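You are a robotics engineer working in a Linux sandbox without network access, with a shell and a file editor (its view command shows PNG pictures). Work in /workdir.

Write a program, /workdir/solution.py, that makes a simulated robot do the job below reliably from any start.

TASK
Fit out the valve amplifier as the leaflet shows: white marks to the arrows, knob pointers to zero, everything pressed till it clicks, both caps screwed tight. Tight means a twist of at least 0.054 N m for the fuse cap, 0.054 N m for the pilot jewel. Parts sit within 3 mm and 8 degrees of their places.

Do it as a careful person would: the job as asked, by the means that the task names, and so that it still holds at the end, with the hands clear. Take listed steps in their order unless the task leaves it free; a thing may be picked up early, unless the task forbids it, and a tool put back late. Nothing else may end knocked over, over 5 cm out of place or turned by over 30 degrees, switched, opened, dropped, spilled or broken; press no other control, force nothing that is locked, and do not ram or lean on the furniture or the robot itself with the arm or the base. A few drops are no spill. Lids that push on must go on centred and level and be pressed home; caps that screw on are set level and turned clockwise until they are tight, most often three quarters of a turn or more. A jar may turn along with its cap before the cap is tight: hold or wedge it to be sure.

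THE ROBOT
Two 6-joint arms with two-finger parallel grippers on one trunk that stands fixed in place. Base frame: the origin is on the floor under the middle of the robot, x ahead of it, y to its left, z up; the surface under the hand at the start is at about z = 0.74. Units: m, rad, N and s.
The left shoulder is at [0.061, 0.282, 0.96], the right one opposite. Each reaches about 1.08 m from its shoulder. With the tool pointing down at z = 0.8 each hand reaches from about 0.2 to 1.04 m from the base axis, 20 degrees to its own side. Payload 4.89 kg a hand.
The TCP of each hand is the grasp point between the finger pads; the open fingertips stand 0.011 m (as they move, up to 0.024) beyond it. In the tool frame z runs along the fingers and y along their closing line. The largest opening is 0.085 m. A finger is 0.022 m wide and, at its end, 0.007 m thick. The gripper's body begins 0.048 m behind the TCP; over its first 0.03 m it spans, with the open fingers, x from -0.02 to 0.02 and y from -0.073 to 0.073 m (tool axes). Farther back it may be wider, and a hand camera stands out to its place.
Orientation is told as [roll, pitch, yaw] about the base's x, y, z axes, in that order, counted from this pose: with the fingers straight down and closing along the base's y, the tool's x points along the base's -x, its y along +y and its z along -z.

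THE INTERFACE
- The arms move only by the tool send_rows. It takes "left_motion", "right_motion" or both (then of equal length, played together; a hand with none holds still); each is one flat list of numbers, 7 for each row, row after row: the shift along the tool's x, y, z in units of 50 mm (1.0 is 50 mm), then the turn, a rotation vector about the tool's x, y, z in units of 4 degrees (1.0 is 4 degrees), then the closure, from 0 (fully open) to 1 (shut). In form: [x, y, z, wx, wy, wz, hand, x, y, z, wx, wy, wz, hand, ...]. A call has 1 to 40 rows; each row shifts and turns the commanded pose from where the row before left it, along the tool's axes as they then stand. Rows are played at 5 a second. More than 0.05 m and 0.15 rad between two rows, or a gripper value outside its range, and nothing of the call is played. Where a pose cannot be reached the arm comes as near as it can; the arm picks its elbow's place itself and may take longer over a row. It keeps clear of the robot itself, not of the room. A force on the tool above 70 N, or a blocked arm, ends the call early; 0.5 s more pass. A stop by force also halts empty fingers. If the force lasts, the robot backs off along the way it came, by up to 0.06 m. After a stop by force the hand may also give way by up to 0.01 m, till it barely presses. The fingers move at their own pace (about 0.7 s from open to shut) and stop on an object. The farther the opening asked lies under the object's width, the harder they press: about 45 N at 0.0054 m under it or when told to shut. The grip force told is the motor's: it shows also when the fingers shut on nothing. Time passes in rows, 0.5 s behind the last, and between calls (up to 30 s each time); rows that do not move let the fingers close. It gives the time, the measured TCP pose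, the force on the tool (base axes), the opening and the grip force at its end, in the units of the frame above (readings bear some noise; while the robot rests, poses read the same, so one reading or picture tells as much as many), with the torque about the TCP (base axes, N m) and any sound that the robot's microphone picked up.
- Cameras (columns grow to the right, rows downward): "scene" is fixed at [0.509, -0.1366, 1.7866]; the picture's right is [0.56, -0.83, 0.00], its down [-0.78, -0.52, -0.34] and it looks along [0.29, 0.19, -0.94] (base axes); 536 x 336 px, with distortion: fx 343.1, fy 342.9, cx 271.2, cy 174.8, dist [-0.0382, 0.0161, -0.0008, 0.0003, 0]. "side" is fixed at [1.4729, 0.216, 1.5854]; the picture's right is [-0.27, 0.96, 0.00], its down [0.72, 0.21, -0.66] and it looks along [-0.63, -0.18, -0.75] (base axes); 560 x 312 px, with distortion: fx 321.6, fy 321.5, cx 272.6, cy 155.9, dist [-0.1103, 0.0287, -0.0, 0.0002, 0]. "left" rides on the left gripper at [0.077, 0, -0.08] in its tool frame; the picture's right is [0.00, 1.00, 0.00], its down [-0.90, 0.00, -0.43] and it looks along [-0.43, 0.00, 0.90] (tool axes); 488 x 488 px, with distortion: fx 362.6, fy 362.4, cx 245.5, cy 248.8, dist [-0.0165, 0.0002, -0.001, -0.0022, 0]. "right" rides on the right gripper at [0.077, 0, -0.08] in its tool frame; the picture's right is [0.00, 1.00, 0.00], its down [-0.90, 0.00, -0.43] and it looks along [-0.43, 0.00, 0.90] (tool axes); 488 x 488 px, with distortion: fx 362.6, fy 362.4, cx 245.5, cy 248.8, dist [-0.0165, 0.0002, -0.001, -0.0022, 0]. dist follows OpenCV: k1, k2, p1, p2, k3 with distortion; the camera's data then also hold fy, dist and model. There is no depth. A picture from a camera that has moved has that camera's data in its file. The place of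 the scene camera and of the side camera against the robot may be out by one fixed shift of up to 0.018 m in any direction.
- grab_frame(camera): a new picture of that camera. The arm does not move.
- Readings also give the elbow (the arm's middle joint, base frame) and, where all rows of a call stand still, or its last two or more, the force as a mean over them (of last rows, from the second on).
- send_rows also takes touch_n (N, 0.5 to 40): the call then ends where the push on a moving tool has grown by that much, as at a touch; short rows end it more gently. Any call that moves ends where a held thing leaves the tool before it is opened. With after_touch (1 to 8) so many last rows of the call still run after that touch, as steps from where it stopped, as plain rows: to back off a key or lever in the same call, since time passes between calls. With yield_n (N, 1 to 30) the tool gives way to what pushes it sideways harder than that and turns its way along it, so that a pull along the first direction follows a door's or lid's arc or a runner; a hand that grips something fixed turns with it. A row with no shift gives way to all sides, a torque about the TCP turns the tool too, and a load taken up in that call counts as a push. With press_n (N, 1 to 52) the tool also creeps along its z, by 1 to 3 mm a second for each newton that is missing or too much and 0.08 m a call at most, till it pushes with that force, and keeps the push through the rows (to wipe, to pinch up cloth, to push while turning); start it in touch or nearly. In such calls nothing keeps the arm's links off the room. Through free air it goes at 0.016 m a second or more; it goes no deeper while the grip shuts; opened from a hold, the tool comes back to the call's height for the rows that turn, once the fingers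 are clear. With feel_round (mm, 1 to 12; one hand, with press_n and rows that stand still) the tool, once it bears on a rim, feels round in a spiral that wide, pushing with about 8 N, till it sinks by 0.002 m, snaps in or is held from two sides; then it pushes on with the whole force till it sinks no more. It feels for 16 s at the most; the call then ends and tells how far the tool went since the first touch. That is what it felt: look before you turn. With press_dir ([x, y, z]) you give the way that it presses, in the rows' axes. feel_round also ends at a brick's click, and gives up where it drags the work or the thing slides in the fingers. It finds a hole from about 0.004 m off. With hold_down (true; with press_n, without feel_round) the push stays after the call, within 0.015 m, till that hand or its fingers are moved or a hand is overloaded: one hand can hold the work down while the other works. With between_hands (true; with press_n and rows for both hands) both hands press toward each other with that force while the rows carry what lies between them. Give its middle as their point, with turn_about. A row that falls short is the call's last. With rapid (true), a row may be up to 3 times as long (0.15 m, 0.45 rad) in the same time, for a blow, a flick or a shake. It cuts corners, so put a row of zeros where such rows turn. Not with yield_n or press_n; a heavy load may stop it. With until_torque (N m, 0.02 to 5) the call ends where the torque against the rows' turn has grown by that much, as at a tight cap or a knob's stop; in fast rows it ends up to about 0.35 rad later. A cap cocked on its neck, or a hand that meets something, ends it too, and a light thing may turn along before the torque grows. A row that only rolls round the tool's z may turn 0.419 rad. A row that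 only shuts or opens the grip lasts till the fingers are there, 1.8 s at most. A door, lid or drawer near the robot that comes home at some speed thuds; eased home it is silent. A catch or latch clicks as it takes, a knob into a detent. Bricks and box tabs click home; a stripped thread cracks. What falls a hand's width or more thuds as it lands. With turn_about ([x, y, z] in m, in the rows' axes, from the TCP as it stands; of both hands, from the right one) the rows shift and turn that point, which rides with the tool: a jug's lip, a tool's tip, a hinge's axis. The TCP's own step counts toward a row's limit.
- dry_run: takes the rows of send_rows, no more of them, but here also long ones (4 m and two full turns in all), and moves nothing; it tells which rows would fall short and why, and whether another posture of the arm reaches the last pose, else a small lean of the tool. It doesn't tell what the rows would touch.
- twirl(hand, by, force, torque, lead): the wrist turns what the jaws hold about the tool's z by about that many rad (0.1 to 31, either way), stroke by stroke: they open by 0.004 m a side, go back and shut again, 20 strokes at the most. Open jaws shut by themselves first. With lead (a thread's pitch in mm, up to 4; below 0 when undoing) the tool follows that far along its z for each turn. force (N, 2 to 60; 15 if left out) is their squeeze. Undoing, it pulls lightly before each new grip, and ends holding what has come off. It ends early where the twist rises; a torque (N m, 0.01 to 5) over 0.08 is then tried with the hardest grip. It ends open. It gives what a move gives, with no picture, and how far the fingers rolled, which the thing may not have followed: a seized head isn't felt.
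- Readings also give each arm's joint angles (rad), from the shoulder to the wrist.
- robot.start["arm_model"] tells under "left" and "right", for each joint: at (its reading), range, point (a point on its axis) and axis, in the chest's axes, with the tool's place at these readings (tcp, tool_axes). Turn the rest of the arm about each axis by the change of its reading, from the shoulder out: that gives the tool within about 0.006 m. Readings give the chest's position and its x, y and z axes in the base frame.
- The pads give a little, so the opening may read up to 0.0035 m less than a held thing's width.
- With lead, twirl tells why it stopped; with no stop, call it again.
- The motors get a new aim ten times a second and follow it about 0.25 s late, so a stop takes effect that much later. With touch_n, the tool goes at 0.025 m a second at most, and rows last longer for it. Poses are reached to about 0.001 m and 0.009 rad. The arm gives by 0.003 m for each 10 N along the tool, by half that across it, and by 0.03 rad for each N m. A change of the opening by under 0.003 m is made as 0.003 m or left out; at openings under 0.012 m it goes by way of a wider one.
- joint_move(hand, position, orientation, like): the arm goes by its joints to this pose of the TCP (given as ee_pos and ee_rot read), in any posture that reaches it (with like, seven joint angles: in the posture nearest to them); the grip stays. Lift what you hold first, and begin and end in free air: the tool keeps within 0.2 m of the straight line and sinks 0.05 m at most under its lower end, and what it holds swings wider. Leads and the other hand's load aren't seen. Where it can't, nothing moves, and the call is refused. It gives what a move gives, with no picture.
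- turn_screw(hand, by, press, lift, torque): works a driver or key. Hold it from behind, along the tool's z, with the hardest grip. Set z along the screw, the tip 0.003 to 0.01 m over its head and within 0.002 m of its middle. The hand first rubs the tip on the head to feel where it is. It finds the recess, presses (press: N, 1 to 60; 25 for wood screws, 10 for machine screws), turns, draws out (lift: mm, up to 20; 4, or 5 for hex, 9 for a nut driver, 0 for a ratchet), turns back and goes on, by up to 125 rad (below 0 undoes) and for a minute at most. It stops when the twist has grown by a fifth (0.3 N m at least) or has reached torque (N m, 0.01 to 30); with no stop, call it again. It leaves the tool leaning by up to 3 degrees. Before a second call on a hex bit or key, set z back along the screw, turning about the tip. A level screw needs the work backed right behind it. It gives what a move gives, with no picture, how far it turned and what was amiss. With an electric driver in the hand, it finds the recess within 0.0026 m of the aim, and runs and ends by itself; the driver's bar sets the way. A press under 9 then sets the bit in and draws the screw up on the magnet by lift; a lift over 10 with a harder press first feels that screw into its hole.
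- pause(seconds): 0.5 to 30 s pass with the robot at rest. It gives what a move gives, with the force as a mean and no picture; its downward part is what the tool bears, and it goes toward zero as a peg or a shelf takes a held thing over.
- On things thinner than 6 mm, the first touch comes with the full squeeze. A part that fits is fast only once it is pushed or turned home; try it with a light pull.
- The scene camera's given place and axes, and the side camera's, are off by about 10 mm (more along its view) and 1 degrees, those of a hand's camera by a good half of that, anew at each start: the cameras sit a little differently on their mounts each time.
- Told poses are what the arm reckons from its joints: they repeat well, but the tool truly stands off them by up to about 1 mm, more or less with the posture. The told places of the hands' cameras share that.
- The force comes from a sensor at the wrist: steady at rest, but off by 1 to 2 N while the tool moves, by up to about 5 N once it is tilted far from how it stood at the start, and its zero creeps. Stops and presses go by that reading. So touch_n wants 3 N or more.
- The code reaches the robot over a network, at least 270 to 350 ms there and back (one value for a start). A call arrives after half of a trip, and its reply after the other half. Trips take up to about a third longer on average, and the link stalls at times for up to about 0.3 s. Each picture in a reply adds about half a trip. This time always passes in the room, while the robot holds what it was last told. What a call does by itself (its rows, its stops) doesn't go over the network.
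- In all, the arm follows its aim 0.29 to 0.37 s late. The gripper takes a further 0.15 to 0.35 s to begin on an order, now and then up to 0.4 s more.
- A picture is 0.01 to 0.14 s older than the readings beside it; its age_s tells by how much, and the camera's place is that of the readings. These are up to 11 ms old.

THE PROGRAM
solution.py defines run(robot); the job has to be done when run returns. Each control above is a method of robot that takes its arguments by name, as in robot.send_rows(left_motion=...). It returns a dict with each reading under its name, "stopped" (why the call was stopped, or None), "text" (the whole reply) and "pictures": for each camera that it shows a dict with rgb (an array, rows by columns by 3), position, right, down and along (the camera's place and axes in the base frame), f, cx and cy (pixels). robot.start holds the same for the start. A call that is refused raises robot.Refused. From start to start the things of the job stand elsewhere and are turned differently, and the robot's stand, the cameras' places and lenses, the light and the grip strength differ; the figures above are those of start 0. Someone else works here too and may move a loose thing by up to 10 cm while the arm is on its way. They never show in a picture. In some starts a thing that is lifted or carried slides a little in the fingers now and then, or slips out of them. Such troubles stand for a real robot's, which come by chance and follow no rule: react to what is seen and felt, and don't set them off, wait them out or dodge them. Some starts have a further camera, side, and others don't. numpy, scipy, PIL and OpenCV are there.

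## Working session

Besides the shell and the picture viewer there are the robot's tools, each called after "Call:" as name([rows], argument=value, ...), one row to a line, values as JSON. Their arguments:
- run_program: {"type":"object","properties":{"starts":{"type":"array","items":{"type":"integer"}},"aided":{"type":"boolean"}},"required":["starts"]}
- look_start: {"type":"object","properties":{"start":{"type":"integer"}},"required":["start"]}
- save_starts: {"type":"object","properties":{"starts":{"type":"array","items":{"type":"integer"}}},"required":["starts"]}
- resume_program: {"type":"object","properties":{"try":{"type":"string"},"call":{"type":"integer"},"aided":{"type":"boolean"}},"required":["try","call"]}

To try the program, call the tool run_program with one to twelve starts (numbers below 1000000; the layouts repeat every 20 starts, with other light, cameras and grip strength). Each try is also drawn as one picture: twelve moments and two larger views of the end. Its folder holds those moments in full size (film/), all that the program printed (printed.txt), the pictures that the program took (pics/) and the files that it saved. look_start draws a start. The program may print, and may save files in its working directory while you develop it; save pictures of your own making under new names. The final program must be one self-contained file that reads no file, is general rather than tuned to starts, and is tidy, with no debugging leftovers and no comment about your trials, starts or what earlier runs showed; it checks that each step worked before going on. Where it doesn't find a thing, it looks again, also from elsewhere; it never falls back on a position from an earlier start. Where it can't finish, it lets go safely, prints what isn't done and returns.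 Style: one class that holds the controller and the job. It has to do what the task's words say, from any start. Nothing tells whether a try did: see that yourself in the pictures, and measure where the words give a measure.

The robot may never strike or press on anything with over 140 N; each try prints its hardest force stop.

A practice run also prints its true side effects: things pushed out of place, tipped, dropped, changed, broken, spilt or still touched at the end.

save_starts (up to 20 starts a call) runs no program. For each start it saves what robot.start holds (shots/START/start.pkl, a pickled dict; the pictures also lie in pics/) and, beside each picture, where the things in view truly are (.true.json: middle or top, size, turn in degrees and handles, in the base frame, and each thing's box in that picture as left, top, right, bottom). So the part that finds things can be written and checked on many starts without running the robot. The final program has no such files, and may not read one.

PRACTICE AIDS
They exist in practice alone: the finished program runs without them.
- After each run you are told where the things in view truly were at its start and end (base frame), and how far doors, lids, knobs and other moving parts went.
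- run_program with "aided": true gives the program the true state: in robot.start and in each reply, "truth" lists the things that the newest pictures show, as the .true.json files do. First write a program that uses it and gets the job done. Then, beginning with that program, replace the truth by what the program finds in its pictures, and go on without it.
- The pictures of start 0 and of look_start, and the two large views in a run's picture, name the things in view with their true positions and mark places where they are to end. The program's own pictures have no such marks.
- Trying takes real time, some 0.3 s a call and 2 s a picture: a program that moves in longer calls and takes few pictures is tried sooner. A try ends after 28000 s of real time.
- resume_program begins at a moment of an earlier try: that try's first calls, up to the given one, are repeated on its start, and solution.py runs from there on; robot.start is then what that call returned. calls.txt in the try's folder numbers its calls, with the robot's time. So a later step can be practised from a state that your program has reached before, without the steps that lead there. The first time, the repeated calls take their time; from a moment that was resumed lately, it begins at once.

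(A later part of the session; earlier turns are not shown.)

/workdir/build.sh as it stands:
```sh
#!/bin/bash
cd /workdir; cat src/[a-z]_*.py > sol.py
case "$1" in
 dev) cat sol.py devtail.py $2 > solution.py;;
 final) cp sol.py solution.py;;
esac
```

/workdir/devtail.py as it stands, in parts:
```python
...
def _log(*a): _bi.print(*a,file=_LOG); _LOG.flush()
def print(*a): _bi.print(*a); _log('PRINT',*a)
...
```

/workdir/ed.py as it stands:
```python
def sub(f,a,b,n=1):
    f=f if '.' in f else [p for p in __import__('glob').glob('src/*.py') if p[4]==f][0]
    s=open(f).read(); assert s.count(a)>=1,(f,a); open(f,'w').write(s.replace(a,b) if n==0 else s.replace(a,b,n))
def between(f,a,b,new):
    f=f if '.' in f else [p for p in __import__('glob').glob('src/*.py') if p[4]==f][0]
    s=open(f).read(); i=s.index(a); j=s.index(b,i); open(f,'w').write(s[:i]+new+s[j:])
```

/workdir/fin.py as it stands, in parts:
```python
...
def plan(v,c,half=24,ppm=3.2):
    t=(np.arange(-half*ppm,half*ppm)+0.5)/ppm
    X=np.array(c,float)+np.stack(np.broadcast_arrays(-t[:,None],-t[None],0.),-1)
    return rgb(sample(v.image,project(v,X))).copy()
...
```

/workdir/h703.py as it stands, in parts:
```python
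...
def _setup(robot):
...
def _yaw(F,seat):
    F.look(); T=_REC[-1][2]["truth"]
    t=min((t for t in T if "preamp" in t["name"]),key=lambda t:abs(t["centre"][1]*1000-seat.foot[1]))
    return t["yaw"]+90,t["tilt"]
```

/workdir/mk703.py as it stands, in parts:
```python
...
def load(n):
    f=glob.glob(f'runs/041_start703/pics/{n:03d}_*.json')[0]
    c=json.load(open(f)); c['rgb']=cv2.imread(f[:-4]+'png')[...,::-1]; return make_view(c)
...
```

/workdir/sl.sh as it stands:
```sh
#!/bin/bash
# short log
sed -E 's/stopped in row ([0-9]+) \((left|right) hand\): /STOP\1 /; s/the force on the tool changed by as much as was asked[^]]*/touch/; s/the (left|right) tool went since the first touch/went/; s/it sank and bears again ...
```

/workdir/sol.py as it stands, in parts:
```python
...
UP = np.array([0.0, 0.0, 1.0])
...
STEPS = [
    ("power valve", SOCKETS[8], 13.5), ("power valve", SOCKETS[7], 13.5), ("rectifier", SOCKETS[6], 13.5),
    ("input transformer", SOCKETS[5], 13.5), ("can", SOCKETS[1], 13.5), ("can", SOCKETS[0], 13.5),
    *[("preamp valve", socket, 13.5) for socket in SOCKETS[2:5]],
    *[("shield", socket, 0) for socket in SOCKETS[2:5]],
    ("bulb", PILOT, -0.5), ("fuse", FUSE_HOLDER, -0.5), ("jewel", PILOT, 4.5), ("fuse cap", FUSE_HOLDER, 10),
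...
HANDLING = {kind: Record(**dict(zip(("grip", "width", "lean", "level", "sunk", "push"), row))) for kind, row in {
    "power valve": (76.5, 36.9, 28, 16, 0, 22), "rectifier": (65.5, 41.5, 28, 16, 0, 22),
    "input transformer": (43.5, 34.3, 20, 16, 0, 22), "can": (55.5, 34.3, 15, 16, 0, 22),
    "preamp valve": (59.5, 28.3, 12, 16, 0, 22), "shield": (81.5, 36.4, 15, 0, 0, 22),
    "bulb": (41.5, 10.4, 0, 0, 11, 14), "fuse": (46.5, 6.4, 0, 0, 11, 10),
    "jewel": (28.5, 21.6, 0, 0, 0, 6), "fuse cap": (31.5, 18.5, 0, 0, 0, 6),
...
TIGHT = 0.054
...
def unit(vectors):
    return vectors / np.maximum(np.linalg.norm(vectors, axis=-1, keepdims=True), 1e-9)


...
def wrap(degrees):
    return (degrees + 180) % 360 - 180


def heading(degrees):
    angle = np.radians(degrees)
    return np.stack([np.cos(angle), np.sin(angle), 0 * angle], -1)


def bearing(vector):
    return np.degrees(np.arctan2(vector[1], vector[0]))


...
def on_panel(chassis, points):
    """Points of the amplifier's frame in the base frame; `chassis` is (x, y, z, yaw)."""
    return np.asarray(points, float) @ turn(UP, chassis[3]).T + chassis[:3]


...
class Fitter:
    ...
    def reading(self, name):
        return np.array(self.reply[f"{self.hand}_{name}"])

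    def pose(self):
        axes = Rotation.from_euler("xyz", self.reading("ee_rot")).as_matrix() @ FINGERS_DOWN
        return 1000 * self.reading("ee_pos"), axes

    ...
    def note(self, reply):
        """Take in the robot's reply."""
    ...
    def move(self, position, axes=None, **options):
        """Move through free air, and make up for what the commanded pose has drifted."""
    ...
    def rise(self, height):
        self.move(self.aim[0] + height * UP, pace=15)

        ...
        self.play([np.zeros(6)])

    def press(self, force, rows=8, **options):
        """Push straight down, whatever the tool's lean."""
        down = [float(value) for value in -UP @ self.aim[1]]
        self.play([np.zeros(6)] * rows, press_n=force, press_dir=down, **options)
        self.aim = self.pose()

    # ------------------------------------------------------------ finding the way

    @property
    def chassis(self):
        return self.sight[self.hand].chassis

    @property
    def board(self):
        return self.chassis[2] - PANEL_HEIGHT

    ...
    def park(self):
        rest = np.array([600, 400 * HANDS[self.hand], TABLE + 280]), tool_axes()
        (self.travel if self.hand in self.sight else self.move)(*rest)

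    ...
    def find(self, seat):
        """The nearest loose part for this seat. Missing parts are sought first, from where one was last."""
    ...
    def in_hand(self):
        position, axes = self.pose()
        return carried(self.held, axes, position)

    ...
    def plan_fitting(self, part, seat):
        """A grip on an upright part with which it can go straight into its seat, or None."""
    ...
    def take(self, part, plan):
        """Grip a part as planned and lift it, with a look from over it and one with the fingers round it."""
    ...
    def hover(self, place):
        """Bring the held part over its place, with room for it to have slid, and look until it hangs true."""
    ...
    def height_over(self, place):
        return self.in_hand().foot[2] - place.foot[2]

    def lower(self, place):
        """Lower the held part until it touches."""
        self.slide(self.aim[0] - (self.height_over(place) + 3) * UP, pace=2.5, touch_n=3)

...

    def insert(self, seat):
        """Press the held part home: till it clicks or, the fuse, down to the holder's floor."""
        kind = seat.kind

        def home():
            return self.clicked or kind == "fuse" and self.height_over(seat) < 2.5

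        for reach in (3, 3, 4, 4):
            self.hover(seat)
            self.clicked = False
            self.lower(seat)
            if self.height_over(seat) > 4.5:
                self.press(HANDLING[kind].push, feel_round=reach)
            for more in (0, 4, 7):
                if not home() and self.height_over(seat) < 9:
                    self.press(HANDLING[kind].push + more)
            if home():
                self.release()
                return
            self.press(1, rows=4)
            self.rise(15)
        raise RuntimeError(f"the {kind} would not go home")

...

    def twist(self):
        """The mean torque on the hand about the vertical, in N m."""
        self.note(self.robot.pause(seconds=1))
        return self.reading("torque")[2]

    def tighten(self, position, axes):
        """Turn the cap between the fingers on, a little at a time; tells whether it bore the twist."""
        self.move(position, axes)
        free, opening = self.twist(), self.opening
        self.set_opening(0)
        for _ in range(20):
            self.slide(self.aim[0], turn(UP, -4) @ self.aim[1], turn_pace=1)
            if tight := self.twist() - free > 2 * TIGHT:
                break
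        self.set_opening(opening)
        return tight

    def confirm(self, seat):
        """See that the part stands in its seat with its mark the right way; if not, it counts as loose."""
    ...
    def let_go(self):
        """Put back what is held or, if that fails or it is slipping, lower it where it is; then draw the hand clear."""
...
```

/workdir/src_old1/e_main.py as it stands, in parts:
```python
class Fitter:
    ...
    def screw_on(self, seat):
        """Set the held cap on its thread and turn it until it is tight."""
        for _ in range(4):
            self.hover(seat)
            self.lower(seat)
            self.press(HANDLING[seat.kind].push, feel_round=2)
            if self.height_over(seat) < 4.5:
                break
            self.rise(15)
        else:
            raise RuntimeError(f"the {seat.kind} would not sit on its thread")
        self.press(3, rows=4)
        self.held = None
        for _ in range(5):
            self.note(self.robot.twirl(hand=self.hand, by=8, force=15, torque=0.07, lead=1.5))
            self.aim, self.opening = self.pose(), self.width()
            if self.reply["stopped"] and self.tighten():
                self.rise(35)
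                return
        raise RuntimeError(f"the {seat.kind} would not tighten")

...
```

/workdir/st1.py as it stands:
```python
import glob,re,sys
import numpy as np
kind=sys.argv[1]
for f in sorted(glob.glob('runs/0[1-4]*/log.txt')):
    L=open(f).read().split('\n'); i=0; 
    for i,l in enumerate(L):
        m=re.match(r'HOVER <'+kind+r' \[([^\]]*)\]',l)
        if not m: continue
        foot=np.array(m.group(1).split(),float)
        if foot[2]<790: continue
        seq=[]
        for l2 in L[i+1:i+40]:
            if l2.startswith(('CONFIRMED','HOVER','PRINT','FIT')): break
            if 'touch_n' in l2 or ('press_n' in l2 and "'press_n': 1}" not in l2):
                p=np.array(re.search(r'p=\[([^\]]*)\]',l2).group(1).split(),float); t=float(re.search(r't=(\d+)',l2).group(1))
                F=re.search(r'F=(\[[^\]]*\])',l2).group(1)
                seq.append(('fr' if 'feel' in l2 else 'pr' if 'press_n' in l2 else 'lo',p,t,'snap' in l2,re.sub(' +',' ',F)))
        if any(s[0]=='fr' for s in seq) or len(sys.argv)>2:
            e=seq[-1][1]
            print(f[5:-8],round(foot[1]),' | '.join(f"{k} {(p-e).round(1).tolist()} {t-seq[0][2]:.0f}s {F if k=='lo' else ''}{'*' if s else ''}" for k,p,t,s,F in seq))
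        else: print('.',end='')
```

```bash
cd /workdir && sed -i "s/^        if any(s\[0\]=='fr' for s in seq) or len/        if not seq: continue\n&/" st1.py; for k in "power valve" rectifier "input transformer" can "preamp valve" bulb fuse "red knob" "cream knob" "black knob"; do python st1.py "$k" all 2>&1| grep -E "^0(19|2[0-9]|3[0-9])" > o1.txt; echo "== $k: $(wc -l < o1.txt) total, $(grep -c ' fr ' o1.txt) felt"; grep ' fr ' o1.txt | tail -3 | cut -c1-150; done
```

```text
== power valve: 72 total, 72 felt
027_start406 13 lo [-0.6, 0.5, 10.0] 0s [1.1 0.9 0.8] | fr [0.2, 0.2, 3.7] 18s  | pr [0.0, 0.0, 0.0] 21s *
031_start516 -49 lo [-0.3, 0.2, 10.0] 0s [ 1.2 -0.2 2.3] | fr [0.0, 0.0, 0.0] 5s *
031_start516 13 lo [0.2, 0.4, 10.6] 0s [ 1.7 -0.2 2.1] | fr [0.0, 0.0, 0.0] 4s *
== rectifier: 34 total, 34 felt
027_start405 75 lo [0.7, 0.6, 11.0] 0s [0.6 1.1 1.5] | fr [1.1, -0.2, 3.9] 18s  | pr [0.0, 0.0, 0.0] 21s *
027_start406 76 lo [-0.9, 0.3, 10.8] 0s [1. 0.2 1. ] | fr [0.0, 0.0, 0.0] 3s *
031_start516 76 lo [0.2, -0.3, 9.9] 0s [ 1.5 -0.2 1.8] | fr [0.0, 0.0, 0.0] 4s *
== input transformer: 35 total, 13 felt
024_start20 -130 lo [0.3, 1.3, 11.0] 0s [ 1.3 -0.1 -0.9] | fr [0.0, -1.5, 2.3] 8s  | pr [0.0, 0.0, 0.0] 11s *
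024_start8 -130 lo [-1.7, -0.3, 10.3] 0s [ 0. -0.2 -0.9] | fr [0.0, 0.0, 0.0] 9s *
031_start516 -129 lo [-1.6, 1.4, 10.0] 0s [1. 0.3 0.5] | fr [0.4, -0.3, 1.7] 18s  | pr [0.0, 0.0, 0.0] 20s *
== can: 66 total, 66 felt
027_start406 171 lo [-0.7, -0.1, 8.5] 0s [ 0.6 0. -0.7] | fr [0.0, 0.0, 0.0] 4s *
031_start516 111 lo [-2.0, -1.7, 9.8] 0s [ 0.8 -0.1 1.8] | fr [0.0, 0.0, 0.0] 12s *
031_start516 171 lo [-0.6, 0.2, 11.6] 0s [ 0.6 -0.2 0.8] | fr [0.0, 0.0, 0.0] 4s *
== preamp valve: 99 total, 99 felt
031_start516 50 lo [-0.3, 0.0, 10.7] 0s [-0.4 0.6 0. ] | fr [0.0, 0.0, 0.0] 4s *
031_start516 -10 lo [-0.4, -0.2, 10.6] 0s [-0.2 0.4 -0.2] | fr [0.0, 0.0, 0.0] 4s *
031_start516 -70 lo [-0.2, 0.4, 10.9] 0s [ 0.1 -0.9 -0.2] | fr [0.0, 0.0, 0.0] 5s *
== bulb: 37 total, 11 felt
027_start405 120 lo [-0.3, 0.3, 7.3] 0s [ 0.3 -1.2 -0.6] | fr [0.0, 0.0, 0.0] 2s *
028_start1 121 lo [-0.3, 0.5, 4.9] 0s [-0.1 -0.8 -0.2] | fr [0.0, 0.0, 0.0] 2s *
028_start3 120 lo [0.2, 0.5, 8.3] 0s [0.8 0.1 0.4] | fr [0.0, 0.0, 0.0] 3s *
== fuse: 34 total, 15 felt
024_start12 170 lo [0.1, 1.9, 14.6] 0s [-0.6 -1. 0.8] | fr [0.0, 0.0, 0.0] 8s 
027_start312 170 lo [0.6, -1.1, 14.2] 0s [ 0.3 0. -0.4] | fr [0.0, 0.0, 0.0] 10s 
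028_start9 170 lo [2.0, 1.0, 14.8] 0s [-0.1 -0.2 -0.3] | fr [0.0, 0.0, 0.0] 9s 
== red knob: 26 total, 12 felt
024_start5 60 lo [0.8, -0.7, 10.0] 0s [0. 0.6 0.6] | fr [0.0, 0.0, 0.0] 5s *
027_start312 60 lo [0.2, 0.6, 9.1] 0s [-0.5 -1.2 -0.2] | fr [0.0, 0.0, 0.0] 4s *
027_start406 61 lo [-0.6, 1.0, 9.5] 0s [-0.1 0.2 1.3] | fr [0.0, 0.0, 0.0] 9s *
== cream knob: 51 total, 33 felt
027_start405 -60 lo [0.3, 0.8, 9.3] 0s [-0.4 -0.3 0.1] | fr [0.0, 0.0, 0.0] 7s *
027_start406 1 lo [-0.6, -0.3, 9.0] 0s [-0.3 -0.2 0.5] | fr [0.0, 0.0, 0.0] 7s *
027_start406 -59 lo [0.1, 0.5, 9.2] 0s [-0.7 0. 0. ] | fr [0.0, 0.0, 0.0] 8s *
== black knob: 24 total, 19 felt
027_start312 -120 lo [-1.0, 0.2, 9.9] 0s [ 1.3 -0.7 -0.3] | fr [0.0, 0.0, 0.0] 9s *
027_start405 -120 lo [0.1, 0.3, 8.7] 0s [-0.5 -0.5 0.1] | fr [0.0, 0.0, 0.0] 8s *
027_start406 -119 lo [-1.0, -0.7, 9.9] 0s [-0.3 0.5 1.5] | fr [0.0, 0.0, 0.0] 8s *
```

```bash
cd /workdir && python - <<'E'
from ed import *
sub('e','''            if self.height_over(seat) > 4.5:
                self.press(HANDLING[kind].push, feel_round=reach)
''','''            if kind == "shield":   # it is coaxed down lightly, so as not to turn the valve inside
                for options in ({}, {"feel_round": reach}, {"feel_round": reach}):
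                    if self.height_over(seat) > 9:
                        self.press(8, **options)
            elif self.height_over(seat) > 4.5:
                self.press(HANDLING[kind].push, feel_round=reach)
''')
E
cat > exp3.py <<'E'

def run(robot):
    F=_setup(robot); rng=np.random.default_rng(5); lower=F.lower
    try:
      for (kind,place,h),size in zip(STEPS[9:12],(1.5,2.2,2.8)):
        seat=Record(kind=kind,foot=on_panel(F.chassis,(*place,h)),axis=UP,sunk=0,mark=None)
        def off(p): F.move(F.aim[0]+heading(rng.uniform(0,360))*size); lower(p)
        F.lower=off
        part=F.find(seat); plan=F.plan_fitting(part,seat); F.take(part,plan); _log("EXP start")
        F.insert(plan.place); F.fitted.append(F.confirm(seat)); _log("EXP end",_yaw(F,seat))
    except Exception: print(_tb.format_exc()[-500:])
    F.let_go(); F.park()
E
./build.sh dev "h703.py exp3.py"; python -c "import solution"
```

```text
(no output)
```

Call:
resume_program(try="runs/041_start703", call=327, aided=true)

```text
start 703: the program ran to its end; ended at 787 s after 86 calls; force stops 0; side effects: none; picture: runs/045_start703/film.png
truly, at the start (base frame, m): mains fuse middle [0.758, 0.335, 0.765], turned -90.0 degrees; rectifier valve middle [0.925, 0.405, 0.802], turned -75.0 degrees; power valve middle [0.925, 0.265, 0.802], turned -75.0 degrees; power valve middle [0.925, 0.335, 0.802], turned -89.0 degrees; can capacitor middle [0.84, 0.265, 0.787], turned -101.0 degrees; can capacitor middle [0.84, 0.405, 0.787], turned -112.0 degrees; input transformer middle [0.84, 0.335, 0.78], turned -96.0 degrees; preamp valve middle [0.925, -0.225, 0.791], turned -95.0 degrees; preamp valve middle [0.925, -0.295, 0.791], turned -113.0 degrees; preamp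 valve middle [0.925, -0.365, 0.791], turned -113.0 degrees; valve shield middle [0.84, -0.225, 0.791], turned -90.0 degrees; valve shield middle [0.84, -0.295, 0.791], turned -90.0 degrees; valve shield middle [0.84, -0.365, 0.791], turned -90.0 degrees; pilot bulb middle [0.758, 0.265, 0.763], turned -90.0 degrees; fuse cap middle [0.69, 0.37, 0.762], turned -90.0 degrees; pilot jewel middle [0.69, 0.3, 0.764], turned -90.0 degrees
truly, at the end (base frame, m): mains fuse middle [0.758, 0.335, 0.765], turned -90.0 degrees; rectifier valve middle [0.916, 0.074, 0.848], turned -90.0 degrees; power valve middle [0.918, -0.051, 0.849], turned -90.0 degrees; power valve middle [0.916, 0.011, 0.848], turned -89.0 degrees; can capacitor middle [0.837, 0.11, 0.833], turned -90.0 degrees; can capacitor middle [0.838, 0.17, 0.834], turned -88.0 degrees; input transformer middle [0.837, -0.13, 0.827], turned -89.0 degrees; preamp valve middle [0.837, 0.05, 0.837], turned -90.0 degrees; preamp valve middle [0.837, -0.011, 0.837], turned -87.0 degrees; preamp valve middle [0.836, -0.07, 0.837], turned -90.0 degrees; valve shield middle [0.837, 0.05, 0.84], turned -91.0 degrees; valve shield middle [0.837, -0.01, 0.84], turned -91.0 degrees; valve shield middle [0.837, -0.07, 0.84], turned -90.0 degrees; pilot bulb middle [0.758, 0.265, 0.763], turned -90.0 degrees; fuse cap middle [0.69, 0.37, 0.762], turned -90.0 degrees; pilot jewel middle [0.69, 0.3, 0.764], turned -90.0 degrees
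```

```bash
cd /workdir && awk '/^EXP start/{p=1} /^EXP end/{print; p=0} p' $(ls -d runs/*_start703 | tail -1)/log.txt | grep -E "EXP|press_n|touch_n" | ./sl.sh 190
```

```text
EXP start
 19 t=662 r 40 {'tn': 3} p=[838.5 47.9 910.2] r=[0.2 -15.6 0.1] F=[-0.1 -0.1 1. ] Tz=0.04 w=36.4 ['STOP28 touch]
 20 t=664 r 8 {'pn': 8} p=[838.4 48.1 909. ] r=[0.2 -15.5 0.1] F=[-0.5 -0.6 7. ] Tz=0.06 w=36.4 
 21 t=671 r 8 {'pn': 8, 'fr': 3} p=[835.3 48.6 878.7] r=[0.6 -16.7 -0.5] F=[-0.2 -0.2 1.4] Tz=0.01 w=36.4 ['went: [-0.003, 0.0006, -0.0303]', 'STOP8 sank']
 22 t=674 r 8 {'pn': 22} p=[835.4 49.3 877.2] r=[0.5 -16.9 -0.5] F=[-2.2 -2. 22.7] Tz=0.01 w=36.4 ['heard: snap']
 23 t=676 r 4 {'pn': 1} p=[835.8 49.5 877.2] r=[0.3 -16.7 -0.6] F=[1.2 0.4 2.8] Tz=-0.01 w=36.4 
EXP end (0.0, 0)
EXP start
 46 t=713 r 40 {'tn': 3} p=[838. -12.3 909.8] r=[-0.2 -15. -0.2] F=[0. 0.2 0.5] Tz=0.03 w=36.4 ['STOP29 touch]
 47 t=715 r 8 {'pn': 8} p=[837.9 -12.6 909.6] r=[0.1 -15.1 -0.3] F=[-0.7 1.2 6.9] Tz=0.02 w=36.4 
 48 t=726 r 8 {'pn': 8, 'fr': 3} p=[835.4 -9.2 879. ] r=[-1.2 -16. 0. ] F=[-0.6 -0.4 2.3] Tz=0.02 w=36.4 ['went: [-0.0025, 0.0033, -0.0304]', 'STOP8 sank']
 49 t=728 r 8 {'pn': 22} p=[835.2 -9.1 877.7] r=[-1.1 -16. -0.1] F=[-5.8 -2.6 20.9] Tz=0.01 w=36.4 ['heard: snap']
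 50 t=730 r 4 {'pn': 1} p=[835.4 -9.5 877.7] r=[-0.9 -15.9 -0.1] F=[-0.3 -0.4 0.6] Tz=0.02 w=36.4 
EXP end (3.0, 0)
EXP start
 75 t=770 r 40 {'tn': 3} p=[835.5 -70.3 876.7] r=[-0.1 -14.8 -0.1] F=[0.9 -0.3 0.9] Tz=0.01 w=36.4 ['STOP40 touch]
 76 t=773 r 8 {'pn': 22} p=[835.9 -70.5 875.2] r=[-0.1 -14.9 -0.1] F=[0.2 -2. 20.7] Tz=0.03 w=36.4 ['heard: snap']
 77 t=775 r 4 {'pn': 1} p=[836.1 -70.5 875.2] r=[-0.1 -14.9 0. ] F=[3.8 -0.1 0.5] Tz=0.03 w=36.4 
EXP end (0.0, 1)
```

```bash
cd /workdir && python - <<'E'
from ed import *
sub('e','''            self.lower(seat)
            if kind == "shield":   # it is coaxed down lightly, so as not to turn the valve inside
                for options in ({}, {"feel_round": reach}, {"feel_round": reach}):
                    if self.height_over(seat) > 9:
                        self.press(8, **options)
            elif''','''            self.lower(seat)
            if kind == "shield":
                self.ease_over(seat)
            elif''')
sub('e','''    def insert(self, seat):
''','''    def ease_over(self, seat):
        """Get a shield past the rims under it by small steps to the side that bears; rubbing would turn the valve."""
        for _ in range(8):
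            if self.height_over(seat) > 9:
                self.press(12)
            if self.height_over(seat) <= 9:
                return
            pivot = self.in_hand().foot
            loaded = self.moment(pivot)
            self.rise(6)
            self.move(self.aim[0] + 1.2 * unit(np.cross(UP, loaded - self.moment(pivot))))
            self.lower(seat)

    def insert(self, seat):
''')
sub('e','''    def twist(self):
        """The mean torque on the hand about the vertical, in N m."""
        self.note(self.robot.pause(seconds=1))
        return self.reading("torque")[2]

''','')
sub('e','''    # ------------------------------------------------------------ finding the way
''','''    def moment(self, point):
        """The mean moment on the hand about this point, in N m."""
        self.note(self.robot.pause(seconds=1))
        return self.reading("torque") - np.cross((point - self.pose()[0]) / 1000, self.reading("wrist_force"))

    # ------------------------------------------------------------ finding the way
''')
sub('e','free, opening = self.twist(), self.opening','free, opening = self.moment(position)[2], self.opening')
sub('e','if tight := self.twist() - free > 2 * TIGHT:','if tight := self.moment(position)[2] - free > 2 * TIGHT:')
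E
cat > exp4.py <<'E'

def run(robot):
    F=_setup(robot); rng=np.random.default_rng(1); mom=F.moment
    def moment(p):
        m=mom(p); F.ms.append(m); F.hs.append(F.height_over(seat)); return m
    F.moment=moment
    try:
      for kind,place,h in STEPS[9:12]:
        seat=Record(kind=kind,foot=on_panel(F.chassis,(*place,h)),axis=UP,sunk=0,mark=None)
        part=F.find(seat); plan=F.plan_fitting(part,seat); F.take(part,plan); F.hover(plan.place); top,axes=F.aim
        _log("EXP start",_yaw(F,seat))
        for k in range(5):
            a=rng.uniform(0,360); size=(1.5,2,2,2.5,3)[k]; F.ms,F.hs=[],[]
            F.move(top+heading(a)*size,axes); F.lower(seat); F.ease_over(seat)
            h=F.height_over(seat); d=F.pose()[0]-top
            F.press(1,rows=4); F.move(np.r_[F.aim[0][:2],top[2]],pace=15)
            _log("EXP",size,[f"h{h0:.0f} {wrap(bearing(np.cross(UP,m-n))-a-180):.0f}deg {np.linalg.norm((m-n)[:2]):.2f}" for m,n,h0 in zip(F.ms[::2],F.ms[1::2],F.hs[::2])],round(h,1),d[:2],_yaw(F,seat),F.clicked)
        F.insert(plan.place); F.fitted.append(F.confirm(seat)); _log("EXP end",_yaw(F,seat)); F.clicked=False
    except Exception: print(_tb.format_exc()[-500:])
    F.let_go(); F.park()
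E
./build.sh dev "h703.py exp4.py"; python -c "import solution"; awk 'length>120' sol.py; python - <<'E'
import pickle
f=open('/workdir/runs/027_start405/rec.pkl','rb'); pickle.load(f)
while True:
    n,k,r=pickle.load(f)
    if n=='pause': print([l for l in r['text'].split('\n') if 'force' in l or 'torque' in l or 'mean' in l]); print({a:b for a,b in r.items() if 'force' in a or 'torque' in a}); break
E
```

```text
['left_wrist_force: [-0.3, -0.5, -0.2]', 'left_mean force: [-0.29, -0.62, -0.22]', 'left_torque: [0.07, -0.05, 0.0]', 'left_finger_force: 0.1', 'right_wrist_force: [0.2, -1.0, 0.1]', 'right_mean force: [0.02, -0.93, -0.01]', 'right_torque: [0.14, 0.05, 0.0]', 'right_finger_force: 0.0']
{'left_wrist_force': [-0.3, -0.5, -0.2], 'left_mean force': [-0.29, -0.62, -0.22], 'left_torque': [0.07, -0.05, 0.0], 'left_finger_force': 0.1, 'right_wrist_force': [0.2, -1.0, 0.1], 'right_mean force': [0.02, -0.93, -0.01], 'right_torque': [0.14, 0.05, 0.0], 'right_finger_force': 0.0}
```

Call:
resume_program(try="runs/041_start703", call=327, aided=true)

```text
start 703: the program ran to its end; ended at 1103 s after 243 calls; force stops 0; side effects: none; picture: runs/046_start703/film.png
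truly, at the start (base frame, m): mains fuse middle [0.758, 0.335, 0.765], turned -90.0 degrees; rectifier valve middle [0.925, 0.405, 0.802], turned -75.0 degrees; power valve middle [0.925, 0.265, 0.802], turned -75.0 degrees; power valve middle [0.925, 0.335, 0.802], turned -89.0 degrees; can capacitor middle [0.84, 0.265, 0.787], turned -101.0 degrees; can capacitor middle [0.84, 0.405, 0.787], turned -112.0 degrees; input transformer middle [0.84, 0.335, 0.78], turned -96.0 degrees; preamp valve middle [0.925, -0.225, 0.791], turned -95.0 degrees; preamp valve middle [0.925, -0.295, 0.791], turned -113.0 degrees; preamp valve middle [0.925, -0.365, 0.791], turned -113.0 degrees; valve shield middle [0.84, -0.225, 0.791], turned -90.0 degrees; valve shield middle [0.84, -0.295, 0.791], turned -90.0 degrees; valve shield middle [0.84, -0.365, 0.791], turned -90.0 degrees; pilot bulb middle [0.758, 0.265, 0.763], turned -90.0 degrees; fuse cap middle [0.69, 0.37, 0.762], turned -90.0 degrees; pilot jewel middle [0.69, 0.3, 0.764], turned -90.0 degrees
truly, at the end (base frame, m): mains fuse middle [0.758, 0.335, 0.765], turned -90.0 degrees; rectifier valve middle [0.917, 0.074, 0.848], turned -90.0 degrees; power valve middle [0.918, -0.051, 0.849], turned -90.0 degrees; power valve middle [0.917, 0.011, 0.848], turned -89.0 degrees; can capacitor middle [0.838, 0.11, 0.833], turned -90.0 degrees; can capacitor middle [0.838, 0.17, 0.834], turned -88.0 degrees; input transformer middle [0.837, -0.13, 0.827], turned -89.0 degrees; preamp valve middle [0.838, 0.05, 0.837], turned -87.0 degrees; preamp valve middle [0.838, -0.011, 0.837], turned -92.0 degrees; preamp valve middle [0.838, -0.07, 0.837], turned -91.0 degrees; valve shield middle [0.837, 0.05, 0.84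], turned -90.0 degrees; valve shield middle [0.837, -0.01, 0.84], turned -90.0 degrees; valve shield middle [0.837, -0.07, 0.84], turned -90.0 degrees; pilot bulb middle [0.758, 0.265, 0.763], turned -90.0 degrees; fuse cap middle [0.69, 0.37, 0.762], turned -90.0 degrees; pilot jewel middle [0.69, 0.3, 0.764], turned -90.0 degrees
```

```bash
cd /workdir && grep -E "^(EXP|PRINT)" $(ls -d runs/*_start703 | tail -1)/log.txt | ./sl.sh
```

```text
EXP start (0.0, 2)
EXP 1.5 [] 0.5 [0.3 0. ] (0.0, 2) False
EXP 2 [] 0.5 [0.3 -0.1] (0.0, 2) False
EXP 2 [] 5.9 [0.4 1.8] (3.0, 1) False
EXP 2.5 ['h30 59deg 0.16'] 0.4 [0.7 -0.4] (3.0, 0) False
EXP 3 ['h31 18deg 0.10'] 0.5 [0.1 0.9] (3.0, 0) False
EXP end (3.0, 0)
EXP start (1.0, 0)
EXP 1.5 [] 8.7 [-0.1 -0.1] (1.0, 0) False
EXP 2 ['h31 -0deg 0.07', 'h31 30deg 0.15'] 8.2 [0.7 -0.3] (0.0, 1) False
EXP 2 [] 0.9 [0.2 -0.1] (0.0, 1) False
EXP 2.5 [] 6.5 [-0.7 -0.2] (-1.0, 1) False
EXP 3 ['h31 19deg 0.12', 'h31 -22deg 0.25'] 0.7 [0.8 -0.5] (-2.0, 1) False
EXP end (-2.0, 1)
EXP start (-1.0, 1)
EXP 1.5 [] 4.1 [0.5 -1.3] (-1.0, 1) False
EXP 2 [] 0.4 [0.1 -0.2] (-1.0, 1) False
EXP 2 [] 0.2 [0.2 1.3] (0.0, 1) False
EXP 2.5 ['h31 23deg 0.17'] 0.3 [0.7 -1.1] (-1.0, 0) False
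EXP 3 ['h31 -1deg 0.05'] 0.7 [0.2 0.8] (-1.0, 0) False
EXP end (-1.0, 0)
```

```bash
cd /workdir && python - <<'E'
from ed import *
sub('e','''        for _ in range(8):
            if self.height_over(seat) > 9:
                self.press(12)''','''        for _ in range(5):
            if self.height_over(seat) > 9:
                self.press(12)''')
sub('e','''/ 1000, self.reading("wrist_force"))''','''/ 1000, self.reading("mean force"))''')
E
./build.sh final && cp solution.py final_v5.py && python -c "import solution" && awk 'length>120' sol.py; python unused.py; diff final_v4.py final_v5.py
```

```text
unused def __init__
no doc __init__
no doc play
no doc look
undefined set()
808a809,813
>     def moment(self, point):
>         """The mean moment on the hand about this point, in N m."""
>         self.note(self.robot.pause(seconds=1))
>         return self.reading("torque") - np.cross((point - self.pose()[0]) / 1000, self.reading("mean force"))
> 
1367a1373,1385
>     def ease_over(self, seat):
>         """Get a shield past the rims under it by small steps to the side that bears; rubbing would turn the valve."""
>         for _ in range(5):
>             if self.height_over(seat) > 9:
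>                 self.press(12)
>             if self.height_over(seat) <= 9:
>                 return
>             pivot = self.in_hand().foot
>             loaded = self.moment(pivot)
>             self.rise(6)
>             self.move(self.aim[0] + 1.2 * unit(np.cross(UP, loaded - self.moment(pivot))))
>             self.lower(seat)
> 
1379c1397,1399
<             if self.height_over(seat) > 4.5:
---
>             if kind == "shield":
>                 self.ease_over(seat)
>             elif self.height_over(seat) > 4.5:
1415,1419d1434
<     def twist(self):
<         """The mean torque on the hand about the vertical, in N m."""
<         self.note(self.robot.pause(seconds=1))
<         return self.reading("torque")[2]
< 
1423c1438
<         free, opening = self.twist(), self.opening
---
>         free, opening = self.moment(position)[2], self.opening
1427c1442
<             if tight := self.twist() - free > 2 * TIGHT:
---
>             if tight := self.moment(position)[2] - free > 2 * TIGHT:
```

Call:
run_program(starts=[808,809,810,811,812,813,814,815])

```text
start 808: the program ran to its end; ended at 1772 s after 841 calls; force stops 0; side effects: none; picture: runs/047_start808/film.png
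truly, at the start (base frame, m): mains fuse middle [0.758, 0.335, 0.765], turned -90.0 degrees; rectifier valve middle [0.925, 0.405, 0.802], turned -75.0 degrees; power valve middle [0.925, 0.265, 0.802], turned -75.0 degrees; power valve middle [0.925, 0.335, 0.802], turned -89.0 degrees; can capacitor middle [0.84, 0.265, 0.787], turned -101.0 degrees; can capacitor middle [0.84, 0.405, 0.787], turned -112.0 degrees; input transformer middle [0.84, 0.335, 0.78], turned -96.0 degrees; preamp valve middle [0.925, -0.225, 0.791], turned -95.0 degrees; preamp valve middle [0.925, -0.295, 0.791], turned -113.0 degrees; preamp valve middle [0.925, -0.365, 0.791], turned -113.0 degrees; valve shield middle [0.84, -0.225, 0.791], turned -90.0 degrees; valve shield middle [0.84, -0.295, 0.791], turned -90.0 degrees; valve shield middle [0.84, -0.365, 0.791], turned -90.0 degrees; pilot bulb middle [0.758, 0.265, 0.763], turned -90.0 degrees; fuse cap middle [0.69, 0.37, 0.762], turned -90.0 degrees; pilot jewel middle [0.69, 0.3, 0.764], turned -90.0 degrees
truly, at the end (base frame, m): rectifier valve middle [0.917, 0.075, 0.849], turned -88.0 degrees; power valve middle [0.917, -0.05, 0.848], turned -91.0 degrees; power valve middle [0.917, 0.012, 0.849], turned -92.0 degrees; can capacitor middle [0.837, 0.11, 0.833], turned -91.0 degrees; can capacitor middle [0.836, 0.17, 0.833], turned -91.0 degrees; input transformer middle [0.837, -0.13, 0.827], turned -91.0 degrees; preamp valve middle [0.837, 0.05, 0.837], turned -89.0 degrees; preamp valve middle [0.837, -0.01, 0.837], turned -90.0 degrees; preamp valve middle [0.837, -0.07, 0.837], turned -91.0 degrees; valve shield middle [0.837, -0.07, 0.84], turned 148.0 degrees; valve shield middle [0.837, 0.05, 0.84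], turned 142.0 degrees; valve shield middle [0.837, -0.01, 0.84], turned -90.0 degrees; fuse cap middle [0.769, 0.17, 0.821], turned -89.0 degrees; pilot jewel middle [0.769, 0.12, 0.817], turned -90.0 degrees; red pointer knob middle [0.769, 0.06, 0.81], turned -91.0 degrees; cream pointer knob middle [0.769, 0.0, 0.81], turned -90.0 degrees
Setback: the shield slipped out of the fingers.
Setback: the shield slipped out of the fingers.
The amplifier is fitted out.

start 809: the program ran to its end; ended at 1218 s after 585 calls; force stops 0; side effects: none; picture: runs/047_start809/film.png
truly, at the start (base frame, m): mains fuse middle [0.758, 0.335, 0.765], turned -90.0 degrees; rectifier valve middle [0.925, 0.405, 0.802], turned -75.0 degrees; power valve middle [0.925, 0.265, 0.802], turned -75.0 degrees; power valve middle [0.925, 0.335, 0.802], turned -89.0 degrees; can capacitor middle [0.84, 0.265, 0.787], turned -101.0 degrees; can capacitor middle [0.84, 0.405, 0.787], turned -112.0 degrees; input transformer middle [0.84, 0.335, 0.78], turned -96.0 degrees; preamp valve middle [0.925, -0.225, 0.791], turned -95.0 degrees; preamp valve middle [0.925, -0.295, 0.791], turned -113.0 degrees; preamp valve middle [0.925, -0.365, 0.791], turned -113.0 degrees; valve shield middle [0.84, -0.225, 0.791], turned -90.0 degrees; valve shield middle [0.84, -0.295, 0.791], turned -90.0 degrees; valve shield middle [0.84, -0.365, 0.791], turned -90.0 degrees; pilot bulb middle [0.758, 0.265, 0.763], turned -90.0 degrees; fuse cap middle [0.69, 0.37, 0.762], turned -90.0 degrees; pilot jewel middle [0.69, 0.3, 0.764], turned -90.0 degrees
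truly, at the end (base frame, m): rectifier valve middle [0.918, 0.075, 0.849], turned -90.0 degrees; power valve middle [0.918, -0.05, 0.848], turned -91.0 degrees; power valve middle [0.917, 0.012, 0.848], turned -90.0 degrees; can capacitor middle [0.837, 0.11, 0.833], turned -92.0 degrees; can capacitor middle [0.837, 0.17, 0.834], turned -91.0 degrees; input transformer middle [0.837, -0.13, 0.827], turned -91.0 degrees; preamp valve middle [0.837, 0.05, 0.837], turned -89.0 degrees; preamp valve middle [0.838, -0.01, 0.837], turned -91.0 degrees; preamp valve middle [0.838, -0.07, 0.837], turned -90.0 degrees; valve shield middle [0.837, 0.05, 0.84], turned -90.0 degrees; valve shield middle [0.837, -0.01, 0.84], turned -90.0 degrees; valve shield middle [0.837, -0.07, 0.84], turned -90.0 degrees; pilot bulb middle [0.769, 0.12, 0.812], turned -90.0 degrees; fuse cap middle [0.769, 0.17, 0.821], turned -90.0 degrees; pilot jewel middle [0.769, 0.12, 0.817], turned -90.0 degrees; red pointer knob middle [0.769, 0.06, 0.81], turned -90.0 degrees
The amplifier is fitted out.

start 810: the program ran to its end; ended at 1351 s after 667 calls; force stops 0; side effects: none; picture: runs/047_start810/film.png
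truly, at the start (base frame, m): mains fuse middle [0.758, 0.335, 0.765], turned -90.0 degrees; rectifier valve middle [0.925, 0.405, 0.802], turned -75.0 degrees; power valve middle [0.925, 0.265, 0.802], turned -75.0 degrees; power valve middle [0.925, 0.335, 0.802], turned -89.0 degrees; can capacitor middle [0.84, 0.265, 0.787], turned -101.0 degrees; can capacitor middle [0.84, 0.405, 0.787], turned -112.0 degrees; input transformer middle [0.84, 0.335, 0.78], turned -96.0 degrees; preamp valve middle [0.925, -0.225, 0.791], turned -95.0 degrees; preamp valve middle [0.925, -0.295, 0.791], turned -113.0 degrees; preamp valve middle [0.925, -0.365, 0.791], turned -113.0 degrees; valve shield middle [0.84, -0.225, 0.791], turned -90.0 degrees; valve shield middle [0.84, -0.295, 0.791], turned -90.0 degrees; valve shield middle [0.84, -0.365, 0.791], turned -90.0 degrees; pilot bulb middle [0.758, 0.265, 0.763], turned -90.0 degrees; fuse cap middle [0.69, 0.37, 0.762], turned -90.0 degrees; pilot jewel middle [0.69, 0.3, 0.764], turned -90.0 degrees
truly, at the end (base frame, m): rectifier valve middle [0.917, 0.075, 0.848], turned -90.0 degrees; power valve middle [0.917, -0.05, 0.848], turned -89.0 degrees; power valve middle [0.917, 0.012, 0.849], turned -90.0 degrees; can capacitor middle [0.837, 0.11, 0.834], turned -91.0 degrees; can capacitor middle [0.837, 0.17, 0.833], turned -90.0 degrees; input transformer middle [0.837, -0.13, 0.827], turned -90.0 degrees; preamp valve middle [0.837, 0.05, 0.837], turned -88.0 degrees; preamp valve middle [0.838, -0.01, 0.837], turned -90.0 degrees; preamp valve middle [0.837, -0.07, 0.837], turned -89.0 degrees; valve shield middle [0.837, 0.05, 0.84], turned -90.0 degrees; valve shield middle [0.837, -0.01, 0.84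], turned -90.0 degrees; valve shield middle [0.837, -0.07, 0.84], turned -90.0 degrees; fuse cap middle [0.769, 0.17, 0.821], turned -90.0 degrees; pilot jewel middle [0.769, 0.12, 0.817], turned -91.0 degrees; red pointer knob middle [0.769, 0.06, 0.81], turned -91.0 degrees; cream pointer knob middle [0.769, 0.0, 0.81], turned -91.0 degrees
Setback: the cream knob is no longer where it was.
The amplifier is fitted out.

start 811: the program ran to its end; ended at 1297 s after 627 calls; force stops 0; side effects: none; picture: runs/047_start811/film.png
truly, at the start (base frame, m): mains fuse middle [0.758, 0.335, 0.765], turned -90.0 degrees; rectifier valve middle [0.925, 0.405, 0.802], turned -75.0 degrees; power valve middle [0.925, 0.265, 0.802], turned -75.0 degrees; power valve middle [0.925, 0.335, 0.802], turned -89.0 degrees; can capacitor middle [0.84, 0.265, 0.787], turned -101.0 degrees; can capacitor middle [0.84, 0.405, 0.787], turned -112.0 degrees; input transformer middle [0.84, 0.335, 0.78], turned -96.0 degrees; preamp valve middle [0.925, -0.225, 0.791], turned -95.0 degrees; preamp valve middle [0.925, -0.295, 0.791], turned -113.0 degrees; preamp valve middle [0.925, -0.365, 0.791], turned -113.0 degrees; valve shield middle [0.84, -0.225, 0.791], turned -90.0 degrees; valve shield middle [0.84, -0.295, 0.791], turned -90.0 degrees; valve shield middle [0.84, -0.365, 0.791], turned -90.0 degrees; pilot bulb middle [0.758, 0.265, 0.763], turned -90.0 degrees; fuse cap middle [0.69, 0.37, 0.762], turned -90.0 degrees; pilot jewel middle [0.69, 0.3, 0.764], turned -90.0 degrees
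truly, at the end (base frame, m): rectifier valve middle [0.917, 0.075, 0.848], turned -91.0 degrees; power valve middle [0.917, -0.05, 0.848], turned -90.0 degrees; power valve middle [0.917, 0.012, 0.848], turned -90.0 degrees; can capacitor middle [0.837, 0.11, 0.833], turned -91.0 degrees; can capacitor middle [0.838, 0.17, 0.834], turned -91.0 degrees; input transformer middle [0.837, -0.13, 0.827], turned -89.0 degrees; preamp valve middle [0.837, 0.05, 0.837], turned -89.0 degrees; preamp valve middle [0.836, -0.01, 0.837], turned -91.0 degrees; preamp valve middle [0.837, -0.07, 0.837], turned -90.0 degrees; valve shield middle [0.837, 0.05, 0.84], turned -90.0 degrees; valve shield middle [0.837, -0.01, 0.84], turned -90.0 degrees; valve shield middle [0.837, -0.07, 0.84], turned -90.0 degrees; pilot bulb middle [0.769, 0.12, 0.812], turned -90.0 degrees; fuse cap middle [0.769, 0.17, 0.821], turned -90.0 degrees; pilot jewel middle [0.769, 0.12, 0.817], turned -90.0 degrees; red pointer knob middle [0.769, 0.06, 0.81], turned -90.0 degrees
The amplifier is fitted out.

start 812: the program ran to its end; ended at 1570 s after 762 calls; force stops 0; side effects: none; picture: runs/047_start812/film.png
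truly, at the start (base frame, m): mains fuse middle [0.758, 0.335, 0.765], turned -90.0 degrees; rectifier valve middle [0.925, 0.405, 0.802], turned -75.0 degrees; power valve middle [0.925, 0.265, 0.802], turned -75.0 degrees; power valve middle [0.925, 0.335, 0.802], turned -89.0 degrees; can capacitor middle [0.84, 0.265, 0.787], turned -101.0 degrees; can capacitor middle [0.84, 0.405, 0.787], turned -112.0 degrees; input transformer middle [0.84, 0.335, 0.78], turned -96.0 degrees; preamp valve middle [0.925, -0.225, 0.791], turned -95.0 degrees; preamp valve middle [0.925, -0.295, 0.791], turned -113.0 degrees; preamp valve middle [0.925, -0.365, 0.791], turned -113.0 degrees; valve shield middle [0.84, -0.225, 0.791], turned -90.0 degrees; valve shield middle [0.84, -0.295, 0.791], turned -90.0 degrees; valve shield middle [0.84, -0.365, 0.791], turned -90.0 degrees; pilot bulb middle [0.758, 0.265, 0.763], turned -90.0 degrees; fuse cap middle [0.69, 0.37, 0.762], turned -90.0 degrees; pilot jewel middle [0.69, 0.3, 0.764], turned -90.0 degrees
truly, at the end (base frame, m): rectifier valve middle [0.917, 0.075, 0.849], turned -90.0 degrees; power valve middle [0.917, -0.05, 0.848], turned -91.0 degrees; power valve middle [0.917, 0.012, 0.848], turned -91.0 degrees; can capacitor middle [0.837, 0.11, 0.833], turned -92.0 degrees; can capacitor middle [0.837, 0.17, 0.833], turned -89.0 degrees; input transformer middle [0.837, -0.13, 0.827], turned -88.0 degrees; preamp valve middle [0.837, 0.05, 0.837], turned -90.0 degrees; preamp valve middle [0.837, -0.01, 0.838], turned -88.0 degrees; preamp valve middle [0.836, -0.07, 0.837], turned -92.0 degrees; valve shield middle [0.837, 0.05, 0.84], turned -89.0 degrees; valve shield middle [0.837, -0.01, 0.84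], turned -90.0 degrees; valve shield middle [0.837, -0.07, 0.84], turned -170.0 degrees; pilot bulb middle [0.769, 0.12, 0.812], turned -90.0 degrees; fuse cap middle [0.769, 0.17, 0.821], turned -89.0 degrees; pilot jewel middle [0.769, 0.12, 0.817], turned -90.0 degrees; red pointer knob middle [0.769, 0.06, 0.81], turned -90.0 degrees
Setback: the shield slipped out of the fingers.
Setback: the cream knob is no longer where it was.
The amplifier is fitted out.

start 813: the program ran to its end; ended at 1259 s after 619 calls; force stops 0; side effects: none; picture: runs/047_start813/film.png
truly, at the start (base frame, m): mains fuse middle [0.758, 0.335, 0.765], turned -90.0 degrees; rectifier valve middle [0.925, 0.405, 0.802], turned -75.0 degrees; power valve middle [0.925, 0.265, 0.802], turned -75.0 degrees; power valve middle [0.925, 0.335, 0.802], turned -89.0 degrees; can capacitor middle [0.84, 0.265, 0.787], turned -101.0 degrees; can capacitor middle [0.84, 0.405, 0.787], turned -112.0 degrees; input transformer middle [0.84, 0.335, 0.78], turned -96.0 degrees; preamp valve middle [0.925, -0.225, 0.791], turned -95.0 degrees; preamp valve middle [0.925, -0.295, 0.791], turned -113.0 degrees; preamp valve middle [0.925, -0.365, 0.791], turned -113.0 degrees; valve shield middle [0.84, -0.225, 0.791], turned -90.0 degrees; valve shield middle [0.84, -0.295, 0.791], turned -90.0 degrees; valve shield middle [0.84, -0.365, 0.791], turned -90.0 degrees; pilot bulb middle [0.758, 0.265, 0.763], turned -90.0 degrees; fuse cap middle [0.69, 0.37, 0.762], turned -90.0 degrees; pilot jewel middle [0.69, 0.3, 0.764], turned -90.0 degrees
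truly, at the end (base frame, m): rectifier valve middle [0.917, 0.075, 0.848], turned -90.0 degrees; power valve middle [0.917, -0.05, 0.848], turned -89.0 degrees; power valve middle [0.917, 0.012, 0.848], turned -89.0 degrees; can capacitor middle [0.837, 0.11, 0.833], turned -91.0 degrees; can capacitor middle [0.837, 0.17, 0.833], turned -88.0 degrees; input transformer middle [0.837, -0.13, 0.827], turned -88.0 degrees; preamp valve middle [0.837, 0.05, 0.837], turned -88.0 degrees; preamp valve middle [0.836, -0.01, 0.837], turned -91.0 degrees; preamp valve middle [0.836, -0.07, 0.837], turned -89.0 degrees; valve shield middle [0.837, 0.05, 0.84], turned -90.0 degrees; valve shield middle [0.837, -0.01, 0.84], turned -90.0 degrees; valve shield middle [0.837, -0.07, 0.84], turned -90.0 degrees; fuse cap middle [0.769, 0.17, 0.821], turned -89.0 degrees; pilot jewel middle [0.769, 0.12, 0.817], turned -90.0 degrees; red pointer knob middle [0.769, 0.06, 0.81], turned -91.0 degrees; cream pointer knob middle [0.769, 0.0, 0.81], turned -91.0 degrees
The amplifier is fitted out.

start 814: the program ran to its end; ended at 1381 s after 666 calls; force stops 0; side effects: none; picture: runs/047_start814/film.png
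truly, at the start (base frame, m): rectifier valve middle [0.925, 0.405, 0.802], turned -75.0 degrees; power valve middle [0.925, 0.265, 0.802], turned -75.0 degrees; power valve middle [0.925, 0.335, 0.802], turned -89.0 degrees; can capacitor middle [0.84, 0.265, 0.787], turned -101.0 degrees; can capacitor middle [0.84, 0.405, 0.787], turned -112.0 degrees; input transformer middle [0.84, 0.335, 0.78], turned -96.0 degrees; preamp valve middle [0.925, -0.225, 0.791], turned -95.0 degrees; preamp valve middle [0.925, -0.295, 0.791], turned -113.0 degrees; preamp valve middle [0.925, -0.365, 0.791], turned -113.0 degrees; valve shield middle [0.84, -0.225, 0.791], turned -90.0 degrees; valve shield middle [0.84, -0.295, 0.791], turned -90.0 degrees; valve shield middle [0.84, -0.365, 0.791], turned -90.0 degrees; pilot bulb middle [0.758, 0.265, 0.763], turned -90.0 degrees; fuse cap middle [0.69, 0.37, 0.762], turned -90.0 degrees; pilot jewel middle [0.69, 0.3, 0.764], turned -90.0 degrees; red pointer knob middle [0.76, -0.365, 0.759], turned -65.0 degrees
truly, at the end (base frame, m): rectifier valve middle [0.917, 0.075, 0.848], turned -90.0 degrees; power valve middle [0.918, -0.05, 0.849], turned -90.0 degrees; power valve middle [0.917, 0.012, 0.849], turned -89.0 degrees; can capacitor middle [0.837, 0.11, 0.833], turned -90.0 degrees; can capacitor middle [0.837, 0.17, 0.834], turned -90.0 degrees; input transformer middle [0.837, -0.13, 0.827], turned -91.0 degrees; preamp valve middle [0.837, 0.05, 0.837], turned -90.0 degrees; preamp valve middle [0.837, -0.01, 0.837], turned -90.0 degrees; preamp valve middle [0.838, -0.07, 0.837], turned -91.0 degrees; valve shield middle [0.837, 0.05, 0.84], turned -90.0 degrees; valve shield middle [0.837, -0.01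, 0.84], turned -90.0 degrees; valve shield middle [0.837, -0.07, 0.84], turned -90.0 degrees; fuse cap middle [0.769, 0.169, 0.821], turned -105.0 degrees; pilot jewel middle [0.769, 0.119, 0.817], turned -90.0 degrees; red pointer knob middle [0.769, 0.059, 0.81], turned -90.0 degrees; cream pointer knob middle [0.769, -0.061, 0.81], turned -90.0 degrees
Setback: the cream knob is no longer where it was.
The amplifier is fitted out.

start 815: the program ran to its end; ended at 1257 s after 628 calls; force stops 0; side effects: none; picture: runs/047_start815/film.png
truly, at the start (base frame, m): mains fuse middle [0.758, 0.335, 0.765], turned -90.0 degrees; rectifier valve middle [0.925, 0.405, 0.802], turned -75.0 degrees; power valve middle [0.925, 0.265, 0.802], turned -75.0 degrees; power valve middle [0.925, 0.335, 0.802], turned -89.0 degrees; can capacitor middle [0.84, 0.265, 0.787], turned -101.0 degrees; can capacitor middle [0.84, 0.405, 0.787], turned -112.0 degrees; input transformer middle [0.84, 0.335, 0.78], turned -96.0 degrees; preamp valve middle [0.925, -0.225, 0.791], turned -95.0 degrees; preamp valve middle [0.925, -0.295, 0.791], turned -113.0 degrees; preamp valve middle [0.925, -0.365, 0.791], turned -113.0 degrees; valve shield middle [0.84, -0.225, 0.791], turned -90.0 degrees; valve shield middle [0.84, -0.295, 0.791], turned -90.0 degrees; valve shield middle [0.84, -0.365, 0.791], turned -90.0 degrees; pilot bulb middle [0.758, 0.265, 0.763], turned -90.0 degrees; fuse cap middle [0.69, 0.37, 0.762], turned -90.0 degrees; pilot jewel middle [0.69, 0.3, 0.764], turned -90.0 degrees
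truly, at the end (base frame, m): rectifier valve middle [0.918, 0.075, 0.849], turned -89.0 degrees; power valve middle [0.917, -0.05, 0.848], turned -89.0 degrees; power valve middle [0.917, 0.012, 0.848], turned -90.0 degrees; can capacitor middle [0.838, 0.11, 0.833], turned -90.0 degrees; can capacitor middle [0.838, 0.17, 0.834], turned -88.0 degrees; input transformer middle [0.837, -0.13, 0.827], turned -88.0 degrees; preamp valve middle [0.838, 0.05, 0.837], turned -90.0 degrees; preamp valve middle [0.838, -0.01, 0.837], turned -91.0 degrees; preamp valve middle [0.837, -0.07, 0.837], turned -90.0 degrees; valve shield middle [0.837, 0.05, 0.84], turned -90.0 degrees; valve shield middle [0.837, -0.01, 0.84], turned -90.0 degrees; valve shield middle [0.837, -0.07, 0.84], turned -90.0 degrees; pilot bulb middle [0.769, 0.12, 0.812], turned -90.0 degrees; fuse cap middle [0.769, 0.17, 0.821], turned -90.0 degrees; pilot jewel middle [0.769, 0.12, 0.817], turned -90.0 degrees; red pointer knob middle [0.769, 0.06, 0.81], turned -91.0 degrees
The amplifier is fitted out.
```

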